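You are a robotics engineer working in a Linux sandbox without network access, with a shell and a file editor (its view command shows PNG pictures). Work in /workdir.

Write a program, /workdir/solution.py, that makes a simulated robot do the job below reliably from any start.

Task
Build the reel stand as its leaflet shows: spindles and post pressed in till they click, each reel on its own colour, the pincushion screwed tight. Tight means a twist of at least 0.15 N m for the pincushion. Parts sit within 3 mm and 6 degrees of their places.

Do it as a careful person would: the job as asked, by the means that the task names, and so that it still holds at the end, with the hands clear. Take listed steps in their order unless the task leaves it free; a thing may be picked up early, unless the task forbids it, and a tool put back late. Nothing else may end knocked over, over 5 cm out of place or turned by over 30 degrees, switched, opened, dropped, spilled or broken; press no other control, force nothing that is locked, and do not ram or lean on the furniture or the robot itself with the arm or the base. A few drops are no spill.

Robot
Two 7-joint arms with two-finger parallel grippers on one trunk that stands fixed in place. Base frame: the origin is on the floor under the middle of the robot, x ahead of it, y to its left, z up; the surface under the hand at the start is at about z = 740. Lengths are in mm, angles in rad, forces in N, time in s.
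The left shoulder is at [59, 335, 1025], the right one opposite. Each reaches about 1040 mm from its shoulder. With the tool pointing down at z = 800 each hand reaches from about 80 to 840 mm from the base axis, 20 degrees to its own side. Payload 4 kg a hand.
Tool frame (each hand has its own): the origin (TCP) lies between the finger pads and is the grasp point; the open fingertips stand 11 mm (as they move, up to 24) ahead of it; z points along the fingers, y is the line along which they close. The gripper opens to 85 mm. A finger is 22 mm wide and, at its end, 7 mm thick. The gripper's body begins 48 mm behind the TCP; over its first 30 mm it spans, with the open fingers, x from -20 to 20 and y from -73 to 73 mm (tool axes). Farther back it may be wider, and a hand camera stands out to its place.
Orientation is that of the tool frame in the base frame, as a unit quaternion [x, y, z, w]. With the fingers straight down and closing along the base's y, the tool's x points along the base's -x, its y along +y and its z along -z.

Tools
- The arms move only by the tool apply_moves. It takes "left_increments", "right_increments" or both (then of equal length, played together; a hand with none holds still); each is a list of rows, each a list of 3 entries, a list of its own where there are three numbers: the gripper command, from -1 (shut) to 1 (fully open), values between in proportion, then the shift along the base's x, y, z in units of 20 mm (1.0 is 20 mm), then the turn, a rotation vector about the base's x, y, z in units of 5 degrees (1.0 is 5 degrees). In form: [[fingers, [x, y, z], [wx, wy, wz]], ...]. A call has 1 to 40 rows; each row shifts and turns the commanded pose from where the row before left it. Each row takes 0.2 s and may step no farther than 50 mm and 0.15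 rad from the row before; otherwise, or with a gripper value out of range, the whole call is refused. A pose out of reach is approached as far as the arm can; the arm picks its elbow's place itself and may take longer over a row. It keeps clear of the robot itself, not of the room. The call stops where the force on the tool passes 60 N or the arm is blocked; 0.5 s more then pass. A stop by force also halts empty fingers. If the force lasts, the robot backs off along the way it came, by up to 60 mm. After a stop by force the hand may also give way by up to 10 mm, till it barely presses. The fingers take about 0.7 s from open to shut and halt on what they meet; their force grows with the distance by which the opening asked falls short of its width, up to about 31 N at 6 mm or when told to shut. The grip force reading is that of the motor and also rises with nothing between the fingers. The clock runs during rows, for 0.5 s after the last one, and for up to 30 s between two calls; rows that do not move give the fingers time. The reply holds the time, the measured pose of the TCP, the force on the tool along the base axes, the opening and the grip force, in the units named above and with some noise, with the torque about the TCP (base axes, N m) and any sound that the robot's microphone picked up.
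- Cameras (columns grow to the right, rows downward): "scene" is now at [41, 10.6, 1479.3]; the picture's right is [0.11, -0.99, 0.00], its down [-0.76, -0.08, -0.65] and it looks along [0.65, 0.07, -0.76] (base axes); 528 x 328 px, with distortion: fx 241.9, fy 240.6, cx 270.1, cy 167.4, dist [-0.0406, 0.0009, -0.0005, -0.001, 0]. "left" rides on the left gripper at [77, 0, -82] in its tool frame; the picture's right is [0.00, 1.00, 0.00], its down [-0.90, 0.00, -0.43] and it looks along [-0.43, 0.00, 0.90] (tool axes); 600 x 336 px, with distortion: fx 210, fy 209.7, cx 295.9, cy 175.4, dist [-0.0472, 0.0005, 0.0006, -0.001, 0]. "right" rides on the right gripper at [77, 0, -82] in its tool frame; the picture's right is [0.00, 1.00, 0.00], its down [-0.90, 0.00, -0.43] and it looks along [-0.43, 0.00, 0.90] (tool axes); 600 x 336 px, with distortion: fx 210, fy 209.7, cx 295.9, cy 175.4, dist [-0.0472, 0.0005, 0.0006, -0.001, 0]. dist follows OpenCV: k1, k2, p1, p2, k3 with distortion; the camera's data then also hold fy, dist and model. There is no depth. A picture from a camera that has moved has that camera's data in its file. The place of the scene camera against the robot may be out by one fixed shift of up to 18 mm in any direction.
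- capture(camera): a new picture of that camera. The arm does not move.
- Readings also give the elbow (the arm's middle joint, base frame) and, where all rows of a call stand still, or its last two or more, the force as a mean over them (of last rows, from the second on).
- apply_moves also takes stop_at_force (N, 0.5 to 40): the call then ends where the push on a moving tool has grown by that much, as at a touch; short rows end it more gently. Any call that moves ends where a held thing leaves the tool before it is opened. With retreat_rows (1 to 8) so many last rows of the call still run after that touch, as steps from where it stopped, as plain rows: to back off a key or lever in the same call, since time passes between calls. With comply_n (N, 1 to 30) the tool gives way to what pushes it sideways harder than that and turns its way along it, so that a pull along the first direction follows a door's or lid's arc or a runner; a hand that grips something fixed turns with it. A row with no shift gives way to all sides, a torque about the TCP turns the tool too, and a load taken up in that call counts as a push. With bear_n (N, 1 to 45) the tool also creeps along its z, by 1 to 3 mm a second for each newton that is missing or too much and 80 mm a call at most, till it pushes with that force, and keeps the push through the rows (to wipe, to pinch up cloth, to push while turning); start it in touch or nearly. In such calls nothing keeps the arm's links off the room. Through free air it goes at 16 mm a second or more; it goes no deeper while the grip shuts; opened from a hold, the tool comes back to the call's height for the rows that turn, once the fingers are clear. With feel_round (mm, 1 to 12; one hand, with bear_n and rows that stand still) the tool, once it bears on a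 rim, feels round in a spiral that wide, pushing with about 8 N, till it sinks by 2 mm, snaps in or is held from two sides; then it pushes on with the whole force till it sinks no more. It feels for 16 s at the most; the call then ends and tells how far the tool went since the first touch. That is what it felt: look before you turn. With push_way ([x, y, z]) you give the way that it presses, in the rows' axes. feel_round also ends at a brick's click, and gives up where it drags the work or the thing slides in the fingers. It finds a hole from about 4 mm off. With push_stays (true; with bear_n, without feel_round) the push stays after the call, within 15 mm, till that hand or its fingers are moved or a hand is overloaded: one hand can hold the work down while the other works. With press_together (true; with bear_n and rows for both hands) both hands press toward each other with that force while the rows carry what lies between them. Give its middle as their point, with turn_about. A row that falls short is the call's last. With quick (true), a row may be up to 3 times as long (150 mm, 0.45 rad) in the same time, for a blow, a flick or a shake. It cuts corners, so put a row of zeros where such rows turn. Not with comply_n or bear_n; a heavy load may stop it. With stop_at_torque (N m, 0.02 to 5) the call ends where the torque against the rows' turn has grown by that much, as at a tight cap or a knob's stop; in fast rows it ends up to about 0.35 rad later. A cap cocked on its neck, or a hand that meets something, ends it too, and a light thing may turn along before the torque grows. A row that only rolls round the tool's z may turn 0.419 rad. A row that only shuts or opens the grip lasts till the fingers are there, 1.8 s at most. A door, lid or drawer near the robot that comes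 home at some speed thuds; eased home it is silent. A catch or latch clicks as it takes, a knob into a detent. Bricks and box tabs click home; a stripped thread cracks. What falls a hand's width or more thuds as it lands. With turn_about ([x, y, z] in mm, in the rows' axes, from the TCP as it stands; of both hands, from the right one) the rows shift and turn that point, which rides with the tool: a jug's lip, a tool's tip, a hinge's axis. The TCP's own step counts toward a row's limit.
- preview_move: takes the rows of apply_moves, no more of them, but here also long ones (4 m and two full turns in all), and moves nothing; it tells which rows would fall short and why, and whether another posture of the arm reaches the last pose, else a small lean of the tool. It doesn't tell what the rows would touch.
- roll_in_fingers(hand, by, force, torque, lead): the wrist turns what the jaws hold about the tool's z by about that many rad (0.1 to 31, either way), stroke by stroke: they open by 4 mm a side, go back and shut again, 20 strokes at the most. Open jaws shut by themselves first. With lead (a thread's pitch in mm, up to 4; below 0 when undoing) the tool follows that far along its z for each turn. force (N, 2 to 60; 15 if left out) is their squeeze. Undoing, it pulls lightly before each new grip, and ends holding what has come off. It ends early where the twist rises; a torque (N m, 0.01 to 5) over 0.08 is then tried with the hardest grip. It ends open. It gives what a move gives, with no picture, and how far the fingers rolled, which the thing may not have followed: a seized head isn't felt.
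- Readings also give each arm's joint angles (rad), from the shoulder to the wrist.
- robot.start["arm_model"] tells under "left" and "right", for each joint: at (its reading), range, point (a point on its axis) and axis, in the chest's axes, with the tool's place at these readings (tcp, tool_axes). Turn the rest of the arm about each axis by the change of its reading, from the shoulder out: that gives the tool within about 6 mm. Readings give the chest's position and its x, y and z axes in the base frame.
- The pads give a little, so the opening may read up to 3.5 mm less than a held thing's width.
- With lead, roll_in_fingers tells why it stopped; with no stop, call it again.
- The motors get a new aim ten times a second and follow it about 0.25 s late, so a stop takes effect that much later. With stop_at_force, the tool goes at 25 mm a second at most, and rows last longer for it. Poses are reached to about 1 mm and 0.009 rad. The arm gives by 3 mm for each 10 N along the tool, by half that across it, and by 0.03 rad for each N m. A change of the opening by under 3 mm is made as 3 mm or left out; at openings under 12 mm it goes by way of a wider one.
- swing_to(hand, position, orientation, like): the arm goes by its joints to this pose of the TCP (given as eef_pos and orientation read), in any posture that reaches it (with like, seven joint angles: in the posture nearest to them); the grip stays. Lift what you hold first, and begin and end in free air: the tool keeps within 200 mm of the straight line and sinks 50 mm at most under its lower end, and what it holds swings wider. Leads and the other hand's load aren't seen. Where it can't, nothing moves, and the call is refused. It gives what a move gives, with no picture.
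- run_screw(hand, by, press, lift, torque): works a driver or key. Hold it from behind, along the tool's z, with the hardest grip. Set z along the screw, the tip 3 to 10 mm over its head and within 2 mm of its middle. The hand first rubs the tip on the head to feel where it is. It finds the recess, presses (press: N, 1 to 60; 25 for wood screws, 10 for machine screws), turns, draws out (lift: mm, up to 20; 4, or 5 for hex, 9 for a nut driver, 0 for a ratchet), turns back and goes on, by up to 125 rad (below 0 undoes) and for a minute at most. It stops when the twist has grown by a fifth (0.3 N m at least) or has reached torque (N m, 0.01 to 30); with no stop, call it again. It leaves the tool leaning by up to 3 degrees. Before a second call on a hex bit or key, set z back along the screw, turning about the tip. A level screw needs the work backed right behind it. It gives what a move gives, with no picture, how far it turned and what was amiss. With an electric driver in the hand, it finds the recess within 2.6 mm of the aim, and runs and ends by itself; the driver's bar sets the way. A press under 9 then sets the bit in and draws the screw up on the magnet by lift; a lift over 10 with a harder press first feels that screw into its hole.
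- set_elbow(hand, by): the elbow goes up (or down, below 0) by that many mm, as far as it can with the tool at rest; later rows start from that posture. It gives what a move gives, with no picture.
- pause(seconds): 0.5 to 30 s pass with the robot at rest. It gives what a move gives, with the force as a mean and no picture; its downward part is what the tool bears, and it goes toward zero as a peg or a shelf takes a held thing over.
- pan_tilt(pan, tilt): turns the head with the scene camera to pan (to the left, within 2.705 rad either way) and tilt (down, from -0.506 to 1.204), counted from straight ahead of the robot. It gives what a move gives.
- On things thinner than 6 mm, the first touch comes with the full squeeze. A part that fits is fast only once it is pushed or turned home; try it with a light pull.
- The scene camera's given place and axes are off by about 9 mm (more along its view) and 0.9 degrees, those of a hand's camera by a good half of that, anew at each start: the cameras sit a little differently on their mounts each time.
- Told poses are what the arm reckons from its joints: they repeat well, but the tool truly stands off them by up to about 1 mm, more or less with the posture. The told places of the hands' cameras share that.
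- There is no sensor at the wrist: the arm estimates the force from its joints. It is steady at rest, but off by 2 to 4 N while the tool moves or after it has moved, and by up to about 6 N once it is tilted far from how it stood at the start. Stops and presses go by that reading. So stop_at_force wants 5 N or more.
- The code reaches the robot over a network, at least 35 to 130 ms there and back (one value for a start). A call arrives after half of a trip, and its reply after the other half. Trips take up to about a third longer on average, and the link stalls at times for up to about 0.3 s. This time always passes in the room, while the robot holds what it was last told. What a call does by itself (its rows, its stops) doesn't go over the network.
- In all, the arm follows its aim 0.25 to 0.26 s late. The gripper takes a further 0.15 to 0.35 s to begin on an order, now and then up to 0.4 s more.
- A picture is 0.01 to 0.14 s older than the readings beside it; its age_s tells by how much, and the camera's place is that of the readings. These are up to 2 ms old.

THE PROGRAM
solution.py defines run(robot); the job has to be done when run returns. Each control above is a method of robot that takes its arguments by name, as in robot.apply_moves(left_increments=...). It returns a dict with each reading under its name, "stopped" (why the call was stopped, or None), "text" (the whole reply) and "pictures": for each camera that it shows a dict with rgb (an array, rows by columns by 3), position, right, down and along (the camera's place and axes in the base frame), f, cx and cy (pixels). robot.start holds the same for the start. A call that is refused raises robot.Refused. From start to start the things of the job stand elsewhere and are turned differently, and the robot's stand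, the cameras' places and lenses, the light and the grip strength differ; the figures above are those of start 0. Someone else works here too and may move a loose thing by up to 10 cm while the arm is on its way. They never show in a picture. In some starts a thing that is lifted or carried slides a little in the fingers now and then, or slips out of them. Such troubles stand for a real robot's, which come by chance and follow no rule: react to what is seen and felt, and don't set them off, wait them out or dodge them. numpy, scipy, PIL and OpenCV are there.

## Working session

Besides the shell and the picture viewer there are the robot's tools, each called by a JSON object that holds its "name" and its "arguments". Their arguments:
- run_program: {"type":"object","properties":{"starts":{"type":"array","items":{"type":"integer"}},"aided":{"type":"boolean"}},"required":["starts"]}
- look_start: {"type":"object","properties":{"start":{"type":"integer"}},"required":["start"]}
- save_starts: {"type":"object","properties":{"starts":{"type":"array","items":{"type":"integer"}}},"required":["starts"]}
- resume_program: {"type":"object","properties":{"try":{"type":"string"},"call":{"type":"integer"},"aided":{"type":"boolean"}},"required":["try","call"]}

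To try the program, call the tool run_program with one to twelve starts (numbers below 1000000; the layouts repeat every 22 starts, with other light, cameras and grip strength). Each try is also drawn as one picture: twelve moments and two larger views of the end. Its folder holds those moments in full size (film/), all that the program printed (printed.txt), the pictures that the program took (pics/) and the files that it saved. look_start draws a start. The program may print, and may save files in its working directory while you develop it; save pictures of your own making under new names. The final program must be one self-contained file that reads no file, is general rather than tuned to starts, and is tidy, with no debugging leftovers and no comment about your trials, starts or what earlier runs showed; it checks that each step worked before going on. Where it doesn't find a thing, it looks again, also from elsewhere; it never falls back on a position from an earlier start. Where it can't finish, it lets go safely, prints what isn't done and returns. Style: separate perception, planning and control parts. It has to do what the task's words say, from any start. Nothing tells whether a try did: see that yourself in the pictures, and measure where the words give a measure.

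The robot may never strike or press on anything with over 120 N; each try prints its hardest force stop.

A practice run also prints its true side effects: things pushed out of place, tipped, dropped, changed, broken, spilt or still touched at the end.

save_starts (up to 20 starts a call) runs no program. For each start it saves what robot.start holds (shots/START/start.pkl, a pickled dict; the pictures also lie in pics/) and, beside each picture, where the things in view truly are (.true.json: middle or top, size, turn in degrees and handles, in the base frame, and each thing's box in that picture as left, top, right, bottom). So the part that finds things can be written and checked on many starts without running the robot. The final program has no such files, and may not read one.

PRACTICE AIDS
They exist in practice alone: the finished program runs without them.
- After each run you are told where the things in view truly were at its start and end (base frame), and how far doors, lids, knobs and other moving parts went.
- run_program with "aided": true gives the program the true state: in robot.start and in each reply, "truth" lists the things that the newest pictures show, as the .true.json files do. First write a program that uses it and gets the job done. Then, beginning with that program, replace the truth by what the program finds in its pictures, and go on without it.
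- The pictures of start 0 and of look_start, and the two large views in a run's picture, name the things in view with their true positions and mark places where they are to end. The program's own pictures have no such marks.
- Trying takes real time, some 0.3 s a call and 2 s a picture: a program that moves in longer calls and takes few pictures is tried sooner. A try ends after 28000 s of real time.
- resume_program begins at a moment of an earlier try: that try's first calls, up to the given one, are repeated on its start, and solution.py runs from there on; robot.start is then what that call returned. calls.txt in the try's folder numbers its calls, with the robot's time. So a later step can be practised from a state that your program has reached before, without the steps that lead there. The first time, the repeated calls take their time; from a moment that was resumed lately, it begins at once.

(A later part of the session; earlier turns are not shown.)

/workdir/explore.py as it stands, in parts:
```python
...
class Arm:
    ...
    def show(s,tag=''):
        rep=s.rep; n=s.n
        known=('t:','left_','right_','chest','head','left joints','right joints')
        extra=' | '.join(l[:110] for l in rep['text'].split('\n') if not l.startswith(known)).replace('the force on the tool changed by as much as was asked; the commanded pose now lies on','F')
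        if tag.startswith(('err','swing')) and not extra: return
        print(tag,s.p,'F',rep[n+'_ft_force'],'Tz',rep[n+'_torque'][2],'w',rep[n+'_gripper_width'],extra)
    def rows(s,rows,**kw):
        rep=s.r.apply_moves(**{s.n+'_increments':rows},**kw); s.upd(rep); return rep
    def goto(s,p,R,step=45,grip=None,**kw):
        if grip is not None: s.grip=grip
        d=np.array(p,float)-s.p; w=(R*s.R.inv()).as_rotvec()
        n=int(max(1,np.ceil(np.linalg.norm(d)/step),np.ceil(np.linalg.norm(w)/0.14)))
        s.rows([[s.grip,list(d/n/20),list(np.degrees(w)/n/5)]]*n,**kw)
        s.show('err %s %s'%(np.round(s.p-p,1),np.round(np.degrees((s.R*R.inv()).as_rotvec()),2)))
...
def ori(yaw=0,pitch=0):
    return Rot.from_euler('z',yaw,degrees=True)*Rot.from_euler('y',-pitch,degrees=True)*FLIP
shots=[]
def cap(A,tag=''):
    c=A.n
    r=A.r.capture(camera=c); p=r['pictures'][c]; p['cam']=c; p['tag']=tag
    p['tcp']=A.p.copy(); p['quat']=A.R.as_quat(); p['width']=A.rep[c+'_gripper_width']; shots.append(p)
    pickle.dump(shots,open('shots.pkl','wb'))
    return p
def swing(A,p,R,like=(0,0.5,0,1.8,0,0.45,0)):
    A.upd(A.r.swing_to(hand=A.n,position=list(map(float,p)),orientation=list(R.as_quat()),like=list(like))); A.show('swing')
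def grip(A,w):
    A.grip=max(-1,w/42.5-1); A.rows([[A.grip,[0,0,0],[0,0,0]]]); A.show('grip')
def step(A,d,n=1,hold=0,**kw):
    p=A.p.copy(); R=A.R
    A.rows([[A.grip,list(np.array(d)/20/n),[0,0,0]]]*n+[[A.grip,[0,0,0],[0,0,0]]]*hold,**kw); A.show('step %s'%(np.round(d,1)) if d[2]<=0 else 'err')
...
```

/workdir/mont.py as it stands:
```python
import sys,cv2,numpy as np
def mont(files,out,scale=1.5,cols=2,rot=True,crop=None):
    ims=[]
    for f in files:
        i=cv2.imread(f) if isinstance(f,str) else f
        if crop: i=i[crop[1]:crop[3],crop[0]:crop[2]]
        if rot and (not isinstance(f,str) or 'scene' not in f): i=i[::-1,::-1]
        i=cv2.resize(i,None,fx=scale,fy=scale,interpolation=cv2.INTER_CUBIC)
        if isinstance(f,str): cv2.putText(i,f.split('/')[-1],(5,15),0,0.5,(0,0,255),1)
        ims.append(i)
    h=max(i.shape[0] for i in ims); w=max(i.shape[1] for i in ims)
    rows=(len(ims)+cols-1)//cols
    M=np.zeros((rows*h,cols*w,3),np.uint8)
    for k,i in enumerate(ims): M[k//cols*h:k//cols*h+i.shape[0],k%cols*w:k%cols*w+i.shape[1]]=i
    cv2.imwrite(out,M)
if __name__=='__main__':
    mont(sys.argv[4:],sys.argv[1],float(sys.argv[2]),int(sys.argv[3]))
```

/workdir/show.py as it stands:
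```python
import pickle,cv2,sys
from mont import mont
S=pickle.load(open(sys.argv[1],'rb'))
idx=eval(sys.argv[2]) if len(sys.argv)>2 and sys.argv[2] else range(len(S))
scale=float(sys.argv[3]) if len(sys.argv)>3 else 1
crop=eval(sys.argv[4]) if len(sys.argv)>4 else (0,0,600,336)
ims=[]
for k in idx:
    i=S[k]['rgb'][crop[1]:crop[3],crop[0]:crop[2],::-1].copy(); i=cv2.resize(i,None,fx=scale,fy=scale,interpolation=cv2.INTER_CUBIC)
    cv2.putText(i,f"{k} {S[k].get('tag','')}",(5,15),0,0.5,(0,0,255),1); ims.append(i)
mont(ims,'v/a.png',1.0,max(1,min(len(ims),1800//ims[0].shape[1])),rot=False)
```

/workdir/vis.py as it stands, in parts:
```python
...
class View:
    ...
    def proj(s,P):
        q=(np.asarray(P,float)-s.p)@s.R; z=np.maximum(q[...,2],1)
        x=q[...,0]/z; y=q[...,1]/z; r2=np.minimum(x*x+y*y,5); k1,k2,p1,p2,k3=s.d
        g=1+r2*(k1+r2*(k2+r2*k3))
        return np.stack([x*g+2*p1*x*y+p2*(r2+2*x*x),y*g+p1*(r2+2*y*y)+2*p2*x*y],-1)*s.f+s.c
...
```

{"name": "run_program", "arguments": {"starts": [0]}}

```text
start 0: the program ran to its end; ended at 96 s after 68 calls; force stops 0; side effects: rs cushion is still touched; picture: runs/008_start0/film.png
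truly, at the start (base frame, mm): reel stand base middle [714.0, 2.0, 758.0], turned -97.0 degrees; red cotton reel middle [730.0, 418.0, 763.0], turned 61.0 degrees; orange cotton reel middle [625.0, 213.0, 763.0], turned -164.0 degrees; yellow cotton reel middle [786.0, 221.0, 763.0], turned 83.0 degrees; green cotton reel middle [592.0, 404.0, 763.0], turned 150.0 degrees; blue cotton reel middle [544.0, 16.0, 763.0], turned -12.0 degrees; purple cotton reel middle [546.0, 228.0, 763.0], turned 125.0 degrees; bobbin disc middle [666.0, -214.0, 752.0], turned 122.0 degrees; bobbin middle [673.0, -348.0, 746.0], turned -139.0 degrees; bobbin middle [546.0, -139.0, 746.0], turned 64.0 degrees; bobbin middle [784.0, -243.0, 746.0], turned -34.0 degrees; bobbin middle [554.0, -372.0, 746.0], turned -103.0 degrees; spindle middle [578.0, 307.0, 783.0], turned -83.0 degrees; spindle middle [618.0, 312.0, 783.0], turned -83.0 degrees; spindle middle [658.0, 316.0, 783.0], turned -83.0 degrees; spindle middle [698.0, 321.0, 783.0], turned -83.0 degrees
truly, at the end (base frame, mm): reel stand base middle [714.0, 4.0, 758.0], turned -97.0 degrees; red cotton reel middle [730.0, 418.0, 763.0], turned 61.0 degrees; orange cotton reel middle [625.0, 213.0, 763.0], turned -164.0 degrees; yellow cotton reel middle [786.0, 221.0, 763.0], turned 83.0 degrees; green cotton reel middle [592.0, 404.0, 763.0], turned 150.0 degrees; blue cotton reel middle [544.0, 16.0, 763.0], turned -12.0 degrees; purple cotton reel middle [546.0, 228.0, 763.0], turned 125.0 degrees; bobbin disc middle [713.0, 4.0, 869.0], turned 83.0 degrees; bobbin middle [676.0, 8.0, 871.0], turned -130.0 degrees; bobbin middle [546.0, -139.0, 746.0], turned 64.0 degrees; bobbin middle [784.0, -243.0, 746.0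], turned -34.0 degrees; bobbin middle [554.0, -372.0, 746.0], turned -103.0 degrees; spindle middle [578.0, 307.0, 783.0], turned -83.0 degrees; spindle middle [618.0, 312.0, 783.0], turned -83.0 degrees; spindle middle [658.0, 316.0, 783.0], turned -83.0 degrees; spindle middle [698.0, 321.0, 783.0], turned -83.0 degrees
grip [ 776.1 -187.1  823.5] F [-0.7, -0.5, 1.6] Tz -0.06 w 28.0 
step [  0   0 -30] [713.7   3.7 858. ] F [-0.6, -0.2, 3.2] Tz -0.06 w 28.0 stopped in row 7 (right hand): the force on the tool changed by as much as was asked; the commanded pose now l
step [  0   0 -40] [715.7   3.1 838.8] F [-6.5, -7.6, 22.3] Tz 0.15 w 28.0 heard: snap
step [0 0 0] [715.7   3.1 838.8] F [-6.7, -7.7, 22.5] Tz 0.17 w 28.0 
grip [716.5   3.5 838.9] F [-0.5, -2.1, 1.3] Tz 0.1 w 50.0 
step [  0   0 -20] [ 666.6 -213.1  773.1] F [-0.9, 1.7, 1.7] Tz -0.22 w 38.1 stopped in row 17 (right hand): the force on the tool changed by as much as was asked; the commanded pose now 
grip [ 666.3 -212.9  775.3] F [-0.9, 1.3, 0.7] Tz -0.25 w 28.0 
step [  0   0 -30] [714.4   3.4 892.2] F [-0.8, -0.5, 1.0] Tz 0.08 w 28.0 stopped in row 15 (right hand): the force on the tool changed by as much as was asked; the commanded pose now 
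disc bottom 856.9000000000001
grip [714.4   3.4 892.1] F [-0.7, -0.3, 0.4] Tz 0.07 w 38.1 
step [  0   0 -20] [ 672.1 -347.7  764.9] F [-1.5, -0.9, 4.2] Tz 0.01 w 38.5 stopped in row 14 (right hand): the force on the tool changed by as much as was asked; the commanded pose now 
grip [ 672.4 -347.9  766.8] F [-1.1, -0.5, 2.2] Tz -0.02 w 20.3 
step [  0   0 -30] [675.5   8.6 904.1] F [-0.7, -0.7, 0.9] Tz -0.04 w 20.3 stopped in row 6 (right hand): the force on the tool changed by as much as was asked; the commanded pose now l
bob bottom 877.3000000000001
grip [676.1   8.9 904.7] F [-1.0, -1.4, 0.9] Tz -0.01 w 30.4 
grip [ 741.2 -343.2  769.7] F [2.7, -0.6, 2.4] Tz -0.17 w 43.8 
step [  0   0 -25] [713.8   3.9 915.9] F [-0.4, -1.1, 3.1] Tz 0.0 w 43.8 stopped in row 14 (right hand): the force on the tool changed by as much as was asked; the commanded pose now 
pc bottom 886.1999999999999
```

```bash
cd /workdir; R=$(ls -d runs/* | tail -1); python3 show.py $R/shots.pkl "" 1.0 "(150,60,450,336)"
```

```text
(no output)
```

View /workdir/v/a.png

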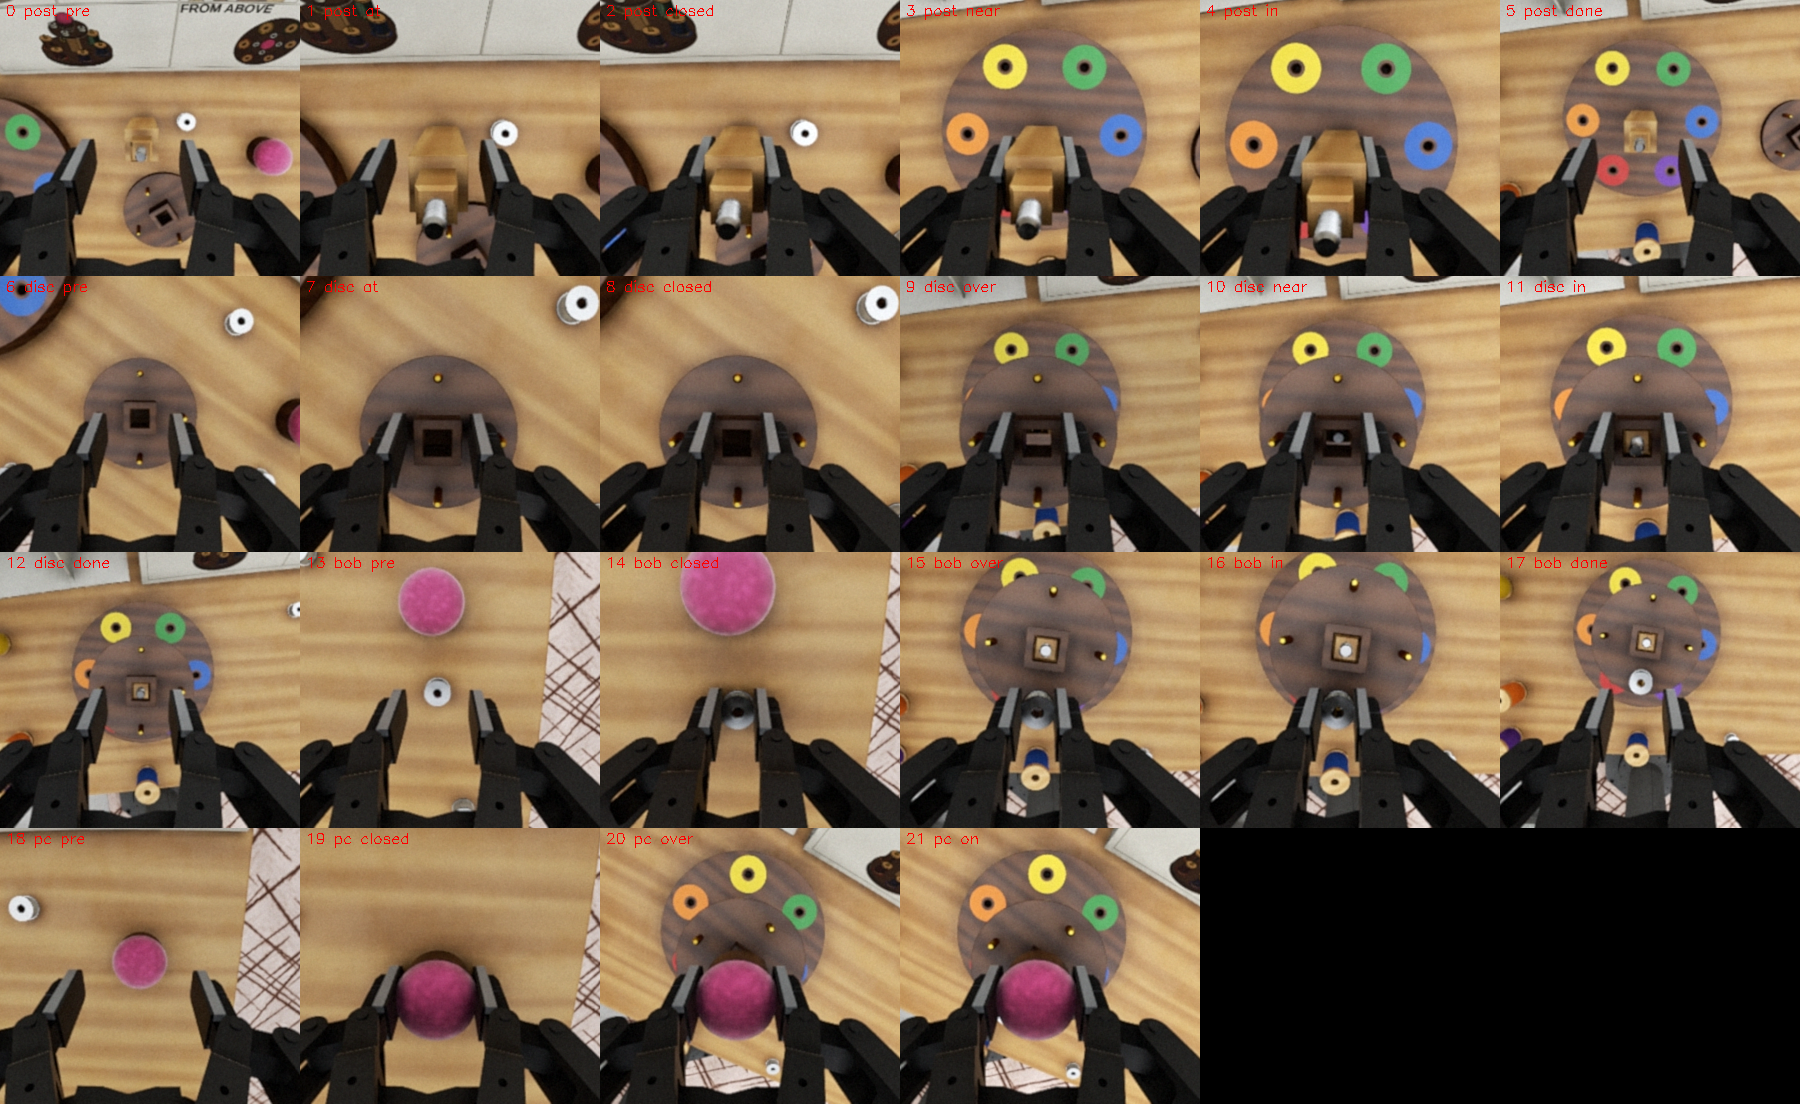

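```bash
cd /workdir; cat explore.py > solution.py; cat >> solution.py <<'EOF'
def turn(A,deg,dz=0,**kw):
    n=int(np.ceil(abs(deg)/8))
    A.rows([[A.grip,[0,0,dz/20/n],[0,0,deg/n/5]]]*n,**kw)
def run(robot):
    st=robot.start
    if 'right_eef_pos' not in st:
        st=robot.pause(seconds=0.5)
    class W: 
        start=st
        def __getattr__(s,k): return getattr(robot,k)
    R=Arm(W(),'right'); R.grip=-1
    p=R.p.copy()
    R.goto(p+[0,0,6],ori(27,12))
    turn(R,40); R.show('turned back')
    step(R,[0,0,-10],10,stop_at_force=6)
    for k in range(24):
        turn(R,-80,0,bear_n=5,push_way=[0,0,-1],stop_at_torque=0.3); R.show('stroke %d'%k)
        if k%6==0: cap(R,'s%d'%k)
        if R.rep['stopped']: break
        R.grip=52/42.5-1; R.rows([[R.grip,[0,0,0],[0,0,0]]])
        turn(R,80)
        R.grip=-1; R.rows([[R.grip,[0,0,0],[0,0,0]]])
    cap(R,'end')
EOF
```

```text
(no output)
```

{"name": "resume_program", "arguments": {"try": "008_start0", "call": 67}}

```text
start 0: the program ran to its end; ended at 200 s after 51 calls; force stops 0; side effects: rs gallery is still touched; rs cushion is still touched; picture: runs/009_start0/film.png
truly, at the start (base frame, mm): reel stand base middle [714.0, 2.0, 758.0], turned -97.0 degrees; red cotton reel middle [730.0, 418.0, 763.0], turned 61.0 degrees; orange cotton reel middle [625.0, 213.0, 763.0], turned -164.0 degrees; yellow cotton reel middle [786.0, 221.0, 763.0], turned 83.0 degrees; green cotton reel middle [592.0, 404.0, 763.0], turned 150.0 degrees; blue cotton reel middle [544.0, 16.0, 763.0], turned -12.0 degrees; purple cotton reel middle [546.0, 228.0, 763.0], turned 125.0 degrees; bobbin disc middle [666.0, -214.0, 752.0], turned 122.0 degrees; bobbin middle [673.0, -348.0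, 746.0], turned -139.0 degrees; bobbin middle [546.0, -139.0, 746.0], turned 64.0 degrees; bobbin middle [784.0, -243.0, 746.0], turned -34.0 degrees; bobbin middle [554.0, -372.0, 746.0], turned -103.0 degrees; spindle middle [578.0, 307.0, 783.0], turned -83.0 degrees; spindle middle [618.0, 312.0, 783.0], turned -83.0 degrees; spindle middle [658.0, 316.0, 783.0], turned -83.0 degrees; spindle middle [698.0, 321.0, 783.0], turned -83.0 degrees
truly, at the end (base frame, mm): reel stand base middle [714.0, 4.0, 758.0], turned -11.0 degrees; red cotton reel middle [730.0, 418.0, 763.0], turned 61.0 degrees; orange cotton reel middle [625.0, 213.0, 763.0], turned -164.0 degrees; yellow cotton reel middle [786.0, 221.0, 763.0], turned 83.0 degrees; green cotton reel middle [592.0, 404.0, 763.0], turned 150.0 degrees; blue cotton reel middle [544.0, 16.0, 763.0], turned -12.0 degrees; purple cotton reel middle [546.0, 228.0, 763.0], turned 125.0 degrees; bobbin disc middle [714.0, 4.0, 869.0], turned 171.0 degrees; bobbin middle [708.0, -33.0, 871.0], turned -54.0 degrees; bobbin middle [546.0, -139.0, 746.0], turned 64.0 degrees; bobbin middle [784.0, -243.0, 746.0], turned -34.0 degrees; bobbin middle [554.0, -372.0, 746.0], turned -103.0 degrees; spindle middle [578.0, 307.0, 783.0], turned -83.0 degrees; spindle middle [618.0, 312.0, 783.0], turned -83.0 degrees; spindle middle [658.0, 316.0, 783.0], turned -83.0 degrees; spindle middle [698.0, 321.0, 783.0], turned -83.0 degrees
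turned back [713.4   3.5 922.2] F [1.2, -0.5, 2.0] Tz 0.09 w 43.8 
step [  0   0 -10] [713.3   4.3 916.1] F [-1.7, -0.5, 7.0] Tz 0.06 w 43.8 
stroke 0 [713.4   3.9 915.8] F [-1.4, -0.4, 4.5] Tz -0.05 w 43.8 
stroke 1 [712.8   4.  914.8] F [-2.7, -0.1, 2.8] Tz -0.08 w 44.4 
stroke 2 [712.5   4.1 911.1] F [-1.8, -0.4, 6.2] Tz -0.01 w 44.1 
stroke 3 [712.7   4.4 909. ] F [-2.5, -1.8, 5.1] Tz -0.03 w 43.0 
stroke 4 [712.7   4.1 904.7] F [-0.8, -0.5, 6.3] Tz -0.02 w 44.4 
stroke 5 [712.5   5.2 899.9] F [0.5, 2.2, 5.2] Tz 0.08 w 44.1 
stroke 6 [711.8   5.8 900. ] F [-1.7, 0.8, 2.2] Tz -0.03 w 43.0 
stroke 7 [711.5   4.2 900. ] F [-4.9, -0.7, 3.7] Tz -0.16 w 44.1 
stroke 8 [712.9   3.3 896.9] F [-0.9, 0.4, 5.7] Tz -0.06 w 44.1 
stroke 9 [713.    3.6 892.5] F [-1.5, -0.3, 5.7] Tz 0.09 w 43.0 
stroke 10 [715.1   2.6 889.3] F [0.4, 1.0, 5.5] Tz 0.11 w 42.7 
stroke 11 [712.7   1.9 889. ] F [0.9, -0.8, 2.3] Tz -0.07 w 42.3 stopped in row 3 (right hand): the torque grew by the amount asked; the commanded pose is now the measured one
```

```bash
cd /workdir; R=$(ls -d runs/* | tail -1); cat $R/printed.txt | head -12
```

```text
turned back [713.4   3.5 922.2] F [1.2, -0.5, 2.0] Tz 0.09 w 43.8 
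step [  0   0 -10] [713.3   4.3 916.1] F [-1.7, -0.5, 7.0] Tz 0.06 w 43.8 
stroke 0 [713.4   3.9 915.8] F [-1.4, -0.4, 4.5] Tz -0.05 w 43.8 
stroke 1 [712.8   4.  914.8] F [-2.7, -0.1, 2.8] Tz -0.08 w 44.4 
stroke 2 [712.5   4.1 911.1] F [-1.8, -0.4, 6.2] Tz -0.01 w 44.1 
stroke 3 [712.7   4.4 909. ] F [-2.5, -1.8, 5.1] Tz -0.03 w 43.0 
stroke 4 [712.7   4.1 904.7] F [-0.8, -0.5, 6.3] Tz -0.02 w 44.4 
stroke 5 [712.5   5.2 899.9] F [0.5, 2.2, 5.2] Tz 0.08 w 44.1 
stroke 6 [711.8   5.8 900. ] F [-1.7, 0.8, 2.2] Tz -0.03 w 43.0 
stroke 7 [711.5   4.2 900. ] F [-4.9, -0.7, 3.7] Tz -0.16 w 44.1 
stroke 8 [712.9   3.3 896.9] F [-0.9, 0.4, 5.7] Tz -0.06 w 44.1 
stroke 9 [713.    3.6 892.5] F [-1.5, -0.3, 5.7] Tz 0.09 w 43.0 
```

```bash
cd /workdir; python3 - <<'EOF'
s=open('solution.py').read()
i=s.index("    p=R.p.copy()\n    R.goto(p+[0,0,6]")
s=s[:i]+'''    p=R.p.copy()
    turn(R,40,-3); R.show('turned back')
    z=0
    for k in range(24):
        turn(R,-80,0,stop_at_torque=0.25); R.show('stroke %d'%k)
        if k%4==0: cap(R,'s%d'%k)
        if R.rep['stopped']: break
        d=R.p[2]
        R.grip=52/42.5-1; R.rows([[R.grip,[0,0,0],[0,0,0]]])
        R.goto(p,R.R*Rot.identity()) if 0 else None
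        turn(R,80,3)
        R.grip=-1; R.rows([[R.grip,[0,0,0],[0,0,0]]]); R.show('   regrip')
        R.rows([[R.grip,[0,0,-3/20],[0,0,0]]])
    cap(R,'end')
'''
open('solution.py','w').write(s)
EOF
```

```text
(no output)
```

{"name": "resume_program", "arguments": {"try": "008_start0", "call": 67}}

```text
start 0: the program ran to its end; ended at 102 s after 4 calls; force stops 0; side effects: rs cushion is still touched; picture: runs/010_start0/film.png
truly, at the start (base frame, mm): reel stand base middle [714.0, 2.0, 758.0], turned -97.0 degrees; red cotton reel middle [730.0, 418.0, 763.0], turned 61.0 degrees; orange cotton reel middle [625.0, 213.0, 763.0], turned -164.0 degrees; yellow cotton reel middle [786.0, 221.0, 763.0], turned 83.0 degrees; green cotton reel middle [592.0, 404.0, 763.0], turned 150.0 degrees; blue cotton reel middle [544.0, 16.0, 763.0], turned -12.0 degrees; purple cotton reel middle [546.0, 228.0, 763.0], turned 125.0 degrees; bobbin disc middle [666.0, -214.0, 752.0], turned 122.0 degrees; bobbin middle [673.0, -348.0, 746.0], turned -139.0 degrees; bobbin middle [546.0, -139.0, 746.0], turned 64.0 degrees; bobbin middle [784.0, -243.0, 746.0], turned -34.0 degrees; bobbin middle [554.0, -372.0, 746.0], turned -103.0 degrees; spindle middle [578.0, 307.0, 783.0], turned -83.0 degrees; spindle middle [618.0, 312.0, 783.0], turned -83.0 degrees; spindle middle [658.0, 316.0, 783.0], turned -83.0 degrees; spindle middle [698.0, 321.0, 783.0], turned -83.0 degrees
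truly, at the end (base frame, mm): reel stand base middle [714.0, 1.0, 758.0], turned -66.0 degrees; red cotton reel middle [730.0, 418.0, 763.0], turned 61.0 degrees; orange cotton reel middle [625.0, 213.0, 763.0], turned -164.0 degrees; yellow cotton reel middle [786.0, 221.0, 763.0], turned 83.0 degrees; green cotton reel middle [592.0, 404.0, 763.0], turned 150.0 degrees; blue cotton reel middle [544.0, 16.0, 763.0], turned -12.0 degrees; purple cotton reel middle [546.0, 228.0, 763.0], turned 125.0 degrees; bobbin disc middle [713.0, 1.0, 869.0], turned 113.0 degrees; bobbin middle [679.0, -14.0, 871.0], turned -99.0 degrees; bobbin middle [546.0, -139.0, 746.0], turned 64.0 degrees; bobbin middle [784.0, -243.0, 746.0], turned -34.0 degrees; bobbin middle [554.0, -372.0, 746.0], turned -103.0 degrees; spindle middle [578.0, 307.0, 783.0], turned -83.0 degrees; spindle middle [618.0, 312.0, 783.0], turned -83.0 degrees; spindle middle [658.0, 316.0, 783.0], turned -83.0 degrees; spindle middle [698.0, 321.0, 783.0], turned -83.0 degrees
turned back [714.2   1.9 915.1] F [0.9, -1.5, 5.1] Tz -0.53 w 43.8 
stroke 0 [714.2   1.6 914.8] F [-0.7, -0.3, 2.2] Tz 0.08 w 43.8 stopped in row 10 (right hand): the torque grew by the amount asked; the commanded pose is now the measured on
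```

```bash
cd /workdir; R=$(ls -d runs/* | tail -1); python3 show.py $R/shots.pkl "" 1.0 "(150,60,450,336)"
```

```text
(no output)
```

View /workdir/v/a.png

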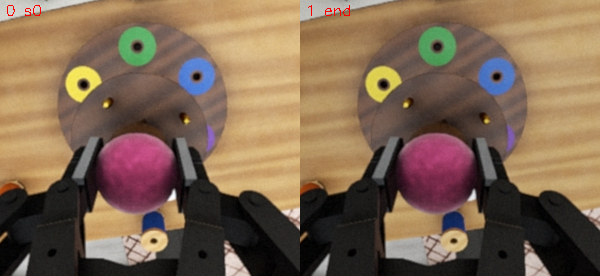

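```bash
cd /workdir; python3 - <<'EOF'
s=open('solution.py').read()
s=s.replace("    turn(R,40,-3); R.show('turned back')\n","    R.goto(p+[0,0,6],ori(27,12)); turn(R,40); step(R,[0,0,-10],10,stop_at_force=6)\n")
open('solution.py','w').write(s)
EOF
```

```text
(no output)
```

{"name": "resume_program", "arguments": {"try": "008_start0", "call": 67}}

```text
start 0: the program ran to its end; ended at 305 s after 116 calls; force stops 0; side effects: rs cushion is still touched; picture: runs/011_start0/film.png
truly, at the start (base frame, mm): reel stand base middle [714.0, 2.0, 758.0], turned -97.0 degrees; red cotton reel middle [730.0, 418.0, 763.0], turned 61.0 degrees; orange cotton reel middle [625.0, 213.0, 763.0], turned -164.0 degrees; yellow cotton reel middle [786.0, 221.0, 763.0], turned 83.0 degrees; green cotton reel middle [592.0, 404.0, 763.0], turned 150.0 degrees; blue cotton reel middle [544.0, 16.0, 763.0], turned -12.0 degrees; purple cotton reel middle [546.0, 228.0, 763.0], turned 125.0 degrees; bobbin disc middle [666.0, -214.0, 752.0], turned 122.0 degrees; bobbin middle [673.0, -348.0, 746.0], turned -139.0 degrees; bobbin middle [546.0, -139.0, 746.0], turned 64.0 degrees; bobbin middle [784.0, -243.0, 746.0], turned -34.0 degrees; bobbin middle [554.0, -372.0, 746.0], turned -103.0 degrees; spindle middle [578.0, 307.0, 783.0], turned -83.0 degrees; spindle middle [618.0, 312.0, 783.0], turned -83.0 degrees; spindle middle [658.0, 316.0, 783.0], turned -83.0 degrees; spindle middle [698.0, 321.0, 783.0], turned -83.0 degrees
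truly, at the end (base frame, mm): reel stand base middle [716.0, 6.0, 758.0], turned -59.0 degrees; red cotton reel middle [730.0, 418.0, 763.0], turned 61.0 degrees; orange cotton reel middle [625.0, 213.0, 763.0], turned -164.0 degrees; yellow cotton reel middle [786.0, 221.0, 763.0], turned 83.0 degrees; green cotton reel middle [592.0, 404.0, 763.0], turned 150.0 degrees; blue cotton reel middle [544.0, 16.0, 763.0], turned -12.0 degrees; purple cotton reel middle [546.0, 228.0, 763.0], turned 125.0 degrees; bobbin disc middle [716.0, 6.0, 869.0], turned 121.0 degrees; bobbin middle [684.0, -13.0, 871.0], turned -92.0 degrees; bobbin middle [546.0, -139.0, 746.0], turned 64.0 degrees; bobbin middle [784.0, -243.0, 746.0], turned -34.0 degrees; bobbin middle [554.0, -372.0, 746.0], turned -103.0 degrees; spindle middle [578.0, 307.0, 783.0], turned -83.0 degrees; spindle middle [618.0, 312.0, 783.0], turned -83.0 degrees; spindle middle [658.0, 316.0, 783.0], turned -83.0 degrees; spindle middle [698.0, 321.0, 783.0], turned -83.0 degrees
5.5 914.9] F [-2.0, -0.5, 4.3] Tz -0.06 w 43.8 
   regrip [713.    4.  915.6] F [-0.2, -4.3, 2.8] Tz -0.02 w 44.4 
stroke 4 [712.4   5.4 915.1] F [-2.3, 1.1, 5.5] Tz 0.06 w 44.4 
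   regrip [712.6   3.4 915.6] F [0.5, -2.4, 3.9] Tz -0.04 w 44.1 
stroke 5 [711.7   5.8 915.1] F [-2.7, 0.9, 4.5] Tz -0.07 w 44.1 
   regrip [713.    3.4 915. ] F [0.2, -1.1, 1.3] Tz -0.06 w 43.8 
stroke 6 [712.    5.8 914.5] F [-3.0, 1.7, 4.8] Tz 0.02 w 43.8 
   regrip [712.9   4.  915. ] F [-0.8, -0.8, 1.0] Tz -0.06 w 44.4 
stroke 7 [712.2   5.8 914.8] F [-0.3, 1.4, 4.9] Tz 0.08 w 44.4 
   regrip [713.1   4.2 915.7] F [-1.0, -1.0, 2.7] Tz -0.13 w 44.1 
stroke 8 [712.3   5.9 915.3] F [0.6, -0.2, 6.1] Tz 0.06 w 44.1 
   regrip [712.8   3.4 916.6] F [-1.1, -1.6, 3.6] Tz 0.01 w 43.8 
stroke 9 [711.9   6.1 916.3] F [-2.5, 1.3, 6.1] Tz -0.11 w 43.8 
   regrip [712.9   3.1 915.5] F [-1.9, -0.1, 3.3] Tz 0.0 w 44.4 
stroke 10 [712.1   6.6 915.5] F [-0.5, 3.6, 6.2] Tz 0.01 w 44.4 
   regrip [713.5   3.2 915.6] F [2.9, -0.3, 1.9] Tz -0.06 w 44.1 
stroke 11 [712.1   7.2 915.2] F [-0.9, 2.4, 4.7] Tz 0.02 w 44.1 
   regrip [713.9   2.9 915.6] F [-1.2, -4.2, 1.9] Tz -0.07 w 44.1 
stroke 12 [711.5   7.  915.1] F [-0.5, 0.2, 4.8] Tz 0.02 w 44.1 
   regrip [713.8   3.3 914.7] F [2.7, -0.7, 1.5] Tz 0.08 w 44.4 
stroke 13 [712.4   7.  914.3] F [0.5, 0.4, 4.7] Tz 0.07 w 44.4 
   regrip [714.    3.3 915.1] F [2.5, -0.1, 1.9] Tz 0.07 w 44.1 
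stroke 14 [712.    6.9 914.8] F [-2.7, 0.5, 5.8] Tz 0.0 w 44.1 
   regrip [714.2   3.3 915.6] F [1.6, -2.6, 2.6] Tz -0.03 w 44.1 
stroke 15 [712.3   6.9 915.2] F [1.1, 1.7, 4.2] Tz 0.0 w 44.1 
   regrip [714.3   3.  914.8] F [2.2, -2.6, 1.4] Tz -0.04 w 44.8 
stroke 16 [712.7   6.8 914.9] F [2.7, 1.1, 3.0] Tz -0.02 w 44.8 
   regrip [714.7   3.  915.8] F [2.5, -2.1, 1.2] Tz -0.11 w 44.1 
stroke 17 [712.5   6.9 915.5] F [2.3, 1.3, 6.3] Tz 0.06 w 44.1 
   regrip [714.8   3.7 916.5] F [2.1, -1.9, 2.6] Tz -0.2 w 44.1 
stroke 18 [713.6   6.7 916.1] F [-0.2, 0.5, 3.7] Tz 0.0 w 44.1 
   regrip [714.7   2.9 915.5] F [2.8, -2.2, 0.2] Tz 0.03 w 44.8 
stroke 19 [712.7   6.6 915.2] F [2.0, 0.2, 3.3] Tz 0.02 w 44.8 
   regrip [714.5   3.  915.7] F [2.7, -3.1, 0.6] Tz 0.13 w 43.8 
stroke 20 [712.8   6.9 915.1] F [1.8, 1.0, 3.0] Tz 0.0 w 43.8 
   regrip [714.5   3.6 915.4] F [1.6, 1.6, 0.5] Tz -0.19 w 44.4 
stroke 21 [712.9   4.8 915.3] F [2.0, -2.3, 2.2] Tz 0.02 w 44.4 stopped in row 6 (right hand): the torque grew by the amount asked; the commanded pose is now the measured one
```

```bash
cd /workdir; R=$(ls -d runs/* | tail -1); cat $R/printed.txt | head -8; python3 show.py $R/shots.pkl "" 1.0 "(150,60,450,336)"
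```

```text
step [  0   0 -10] [713.2   4.9 916.1] F [-1.9, 1.2, 3.9] Tz 0.07 w 43.8 
stroke 0 [713.6   4.6 915.7] F [2.8, 1.9, 6.2] Tz -0.05 w 43.8 
   regrip [713.1   3.9 914.8] F [-1.2, -1.4, 1.3] Tz -0.03 w 44.4 
stroke 1 [712.5   4.7 914.6] F [-2.8, -1.1, 4.6] Tz 0.07 w 44.4 
   regrip [712.9   3.8 915.1] F [-0.3, -2.7, 1.2] Tz 0.02 w 44.1 
stroke 2 [712.4   5.5 914.7] F [-1.8, 1.0, 4.3] Tz -0.04 w 44.1 
   regrip [713.    3.7 915.2] F [-3.8, -0.9, 2.0] Tz -0.09 w 43.8 
stroke 3 [712.3   5.5 914.9] F [-2.0, -0.5, 4.3] Tz -0.06 w 43.8 
```

View /workdir/v/a.png

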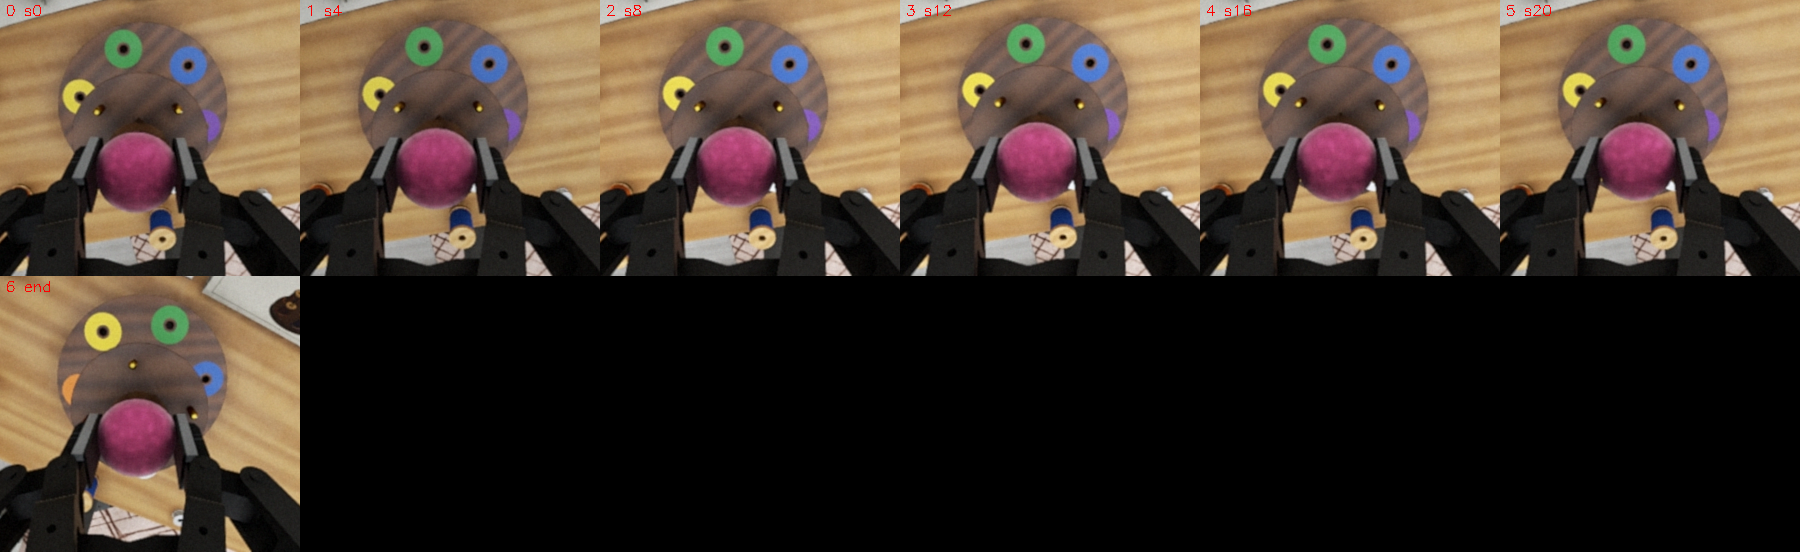

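```bash
cd /workdir; cat > m3.py <<'EOF'
import pickle,cv2
from vis import *
from mont import mont
ims=[]
def toolview(p,cal=np.zeros(6)):
    q=dict(p); a=np.arctan2(0.4307,0.9025)
    q.update(position=[77,0,-82],right=[0,1,0],down=[-np.cos(a),0,-np.sin(a)],along=[-np.sin(a),0,np.cos(a)]); return View(q,cal)
if __name__=='__main__':
  for st,c in [(0,'left'),(0,'right'),(4,'left'),(5,'right')]:
    s=pickle.load(open(f'shots/{st}/start.pkl','rb')); p=s['pictures'][c]
    R=Rot.from_quat(s[c+'_orientation']); print(np.round(R.inv().apply(p['position']-np.array(s[c+'_eef_pos'])),2),np.round(R.inv().apply(p['along']),4))
    v=toolview(p,np.load(f'cal0_{c}.npy') if st==0 else np.zeros(6))
    k=6; x0,y0=140,195
    im=cv2.resize((255*(p['rgb'][y0:y0+100,x0:x0+300,::-1]/255.)**0.6).astype(np.uint8),None,fx=k,fy=k,interpolation=cv2.INTER_CUBIC)
    for sg in (-1,1):
        for Q in ([[11,42.5,11],[11,49.5,11],[11,49.5,-26.5],[11,42.5,-26.5]],[[11,42.5,11],[-11,42.5,11],[-11,42.5,-26.5],[11,42.5,-26.5]]):
            px=(v.proj(np.array(Q)*[1,sg,1])-[x0,y0]+0.5)*k-0.5
            for q in px: cv2.circle(im,tuple(np.round(q).astype(int)),2,(0,0,255),-1)
    ims.append(np.hstack([im[:,:550],im[:,-550:]]))
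  mont(ims,'v/a.png',0.8,2,rot=False)
EOF
python3 m3.py
```

```text
[ 76.37   0.31 -82.01] [-0.4286  0.001   0.9035]
[ 77.84   0.9  -81.96] [-0.4289  0.0011  0.9034]
[ 77.4  -0.1 -82. ] [-4.311e-01  2.000e-04  9.024e-01]
[ 76.8  -2.1 -81.6] [-4.309e-01 -6.000e-04  9.024e-01]
```

View /workdir/v/a.png

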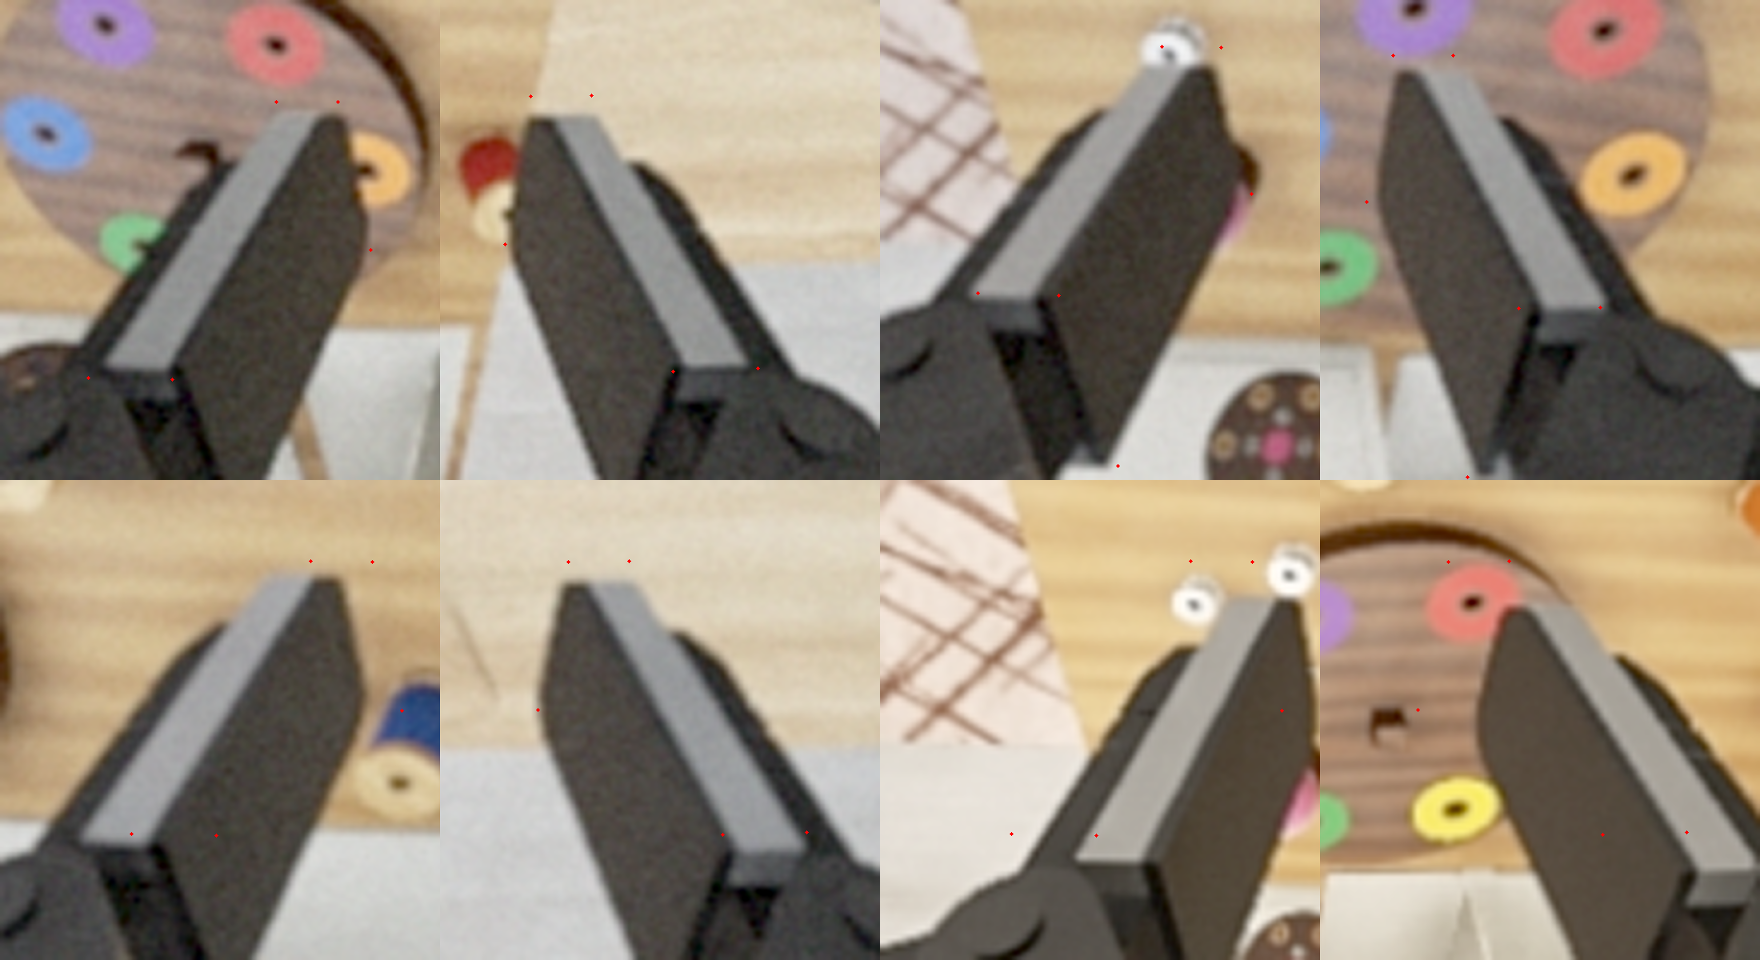

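```bash
cd /workdir; cat explore.py > solution.py; cat >> solution.py <<'EOF'
def run(robot):
    L=Arm(robot,'left'); R=Arm(robot,'right')
    T={}
    def truth(rep):
        out={}; cnt={}
        for t in rep.get('truth',[]):
            out.setdefault(t['name'],[]).append(t)
        return out
    def c(A,tag):
        r=A.r.capture(camera=A.n); p=r['pictures'][A.n]; p.update(cam=A.n,tag=tag,tcp=A.p.copy(),quat=A.R.as_quat(),width=A.rep[A.n+'_gripper_width'],truth=r['truth']); shots.append(p); return truth(r)
    def near(t,name,p): 
        return min(t.get(name,[{'centre':[0,0,0],'tilt':-1}]),key=lambda x:np.linalg.norm(np.array(x['centre'])[:2]-p[:2]))
    def az(A,p): return np.degrees(np.arctan2(p[1]-(335 if A is L else -335),p[0]-59))
    t0=truth(robot.start); B=np.array(t0['reel stand base'][0]['centre'])
    swing(L,[620,350,990],ori(0,25)); swing(R,[620,-340,990],ori(0,25))
    for A,sg in ((R,-1),(L,1)):
        c(A,'s1'); A.goto([730,sg*330,980],ori(0,25)); c(A,'s2'); A.goto([640,sg*160,980],ori(-sg*15,25)); c(A,'s3')
        a=az(A,B)
        for da,th in ((-45,35),(0,15),(45,35)):
            O=ori(a+da,th); cam=O.apply([77,0,-82]); al=O.apply([-0.43,0,0.9]); p=np.array([B[0],B[1],762])-al*260-cam-O.apply([1,0,0])*15
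            A.goto(p,O); c(A,'cal')
        A.goto([520,sg*400,980],ori(0,25))
    jobs=[(L,n,t0[n][0]['centre'],772,60) for n in ['red cotton reel','yellow cotton reel','blue cotton reel'] if n in t0]+[(L,'spindle',t['centre'],812,30) for t in t0['spindle'][:2]]+[(R,'bobbin',t['centre'],767,40) for t in t0['bobbin'][:2]]
    for A,name,P,z,w in jobs:
        P=np.array(P,float); O=ori(az(A,P),25 if A is L else 20)
        A.goto([*P[:2],880 if A is L else 900],O,grip=w/42.5-1); t=c(A,'pre '+name); Q=np.array(near(t,name,P)['centre'])
        if np.linalg.norm(Q-P)>2: print('MOVED',name,P,Q,A.rep['t']); P=Q; A.goto([*P[:2],880],O)
        A.goto([*P[:2],z],O,step=25); grip(A,0) if 0 else (setattr(A,'grip',-1),A.rows([[-1,[0,0,0],[0,0,0]]]))
        log=[]
        def rec():
            x=near(truth(A.rep),name,A.p); log.append((A.R.inv().apply(x['centre']-A.p).round().astype(int).tolist(),int(x['tilt']),A.rep[A.n+'_gripper_width']))
        rec()
        for q in ([*P[:2],900],[600,150*np.sign(P[1] if abs(P[1])>100 else (1 if A is L else -1)),920],[*P[:2],900]):
            A.goto(q,O); rec()
        bad=any(np.abs(np.array(l[0])-log[0][0]).max()>1 or l[1]>1 for l in log)
        if bad: print('SLIP',name,log); c(A,'slip '+name)
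        A.goto([*P[:2],z+8],O,step=25,stop_at_force=None) if 0 else A.goto([*P[:2],z+15],O,step=25)
        A.rows([[-1,[0,0,-15/20/5],[0,0,0]]]*5,stop_at_force=8)
        A.grip=w/42.5-1; A.rows([[A.grip,[0,0,0],[0,0,0]]]); A.goto([*P[:2],900],O)
        if A is L and (A,name,P.tolist())==(L,'spindle',P.tolist()) and name=='spindle' and jobs[4][2][0]==P[0]: A.goto([500,400,980],O)
    pickle.dump(shots,open('shots.pkl','wb'))
EOF
```

```text
(no output)
```

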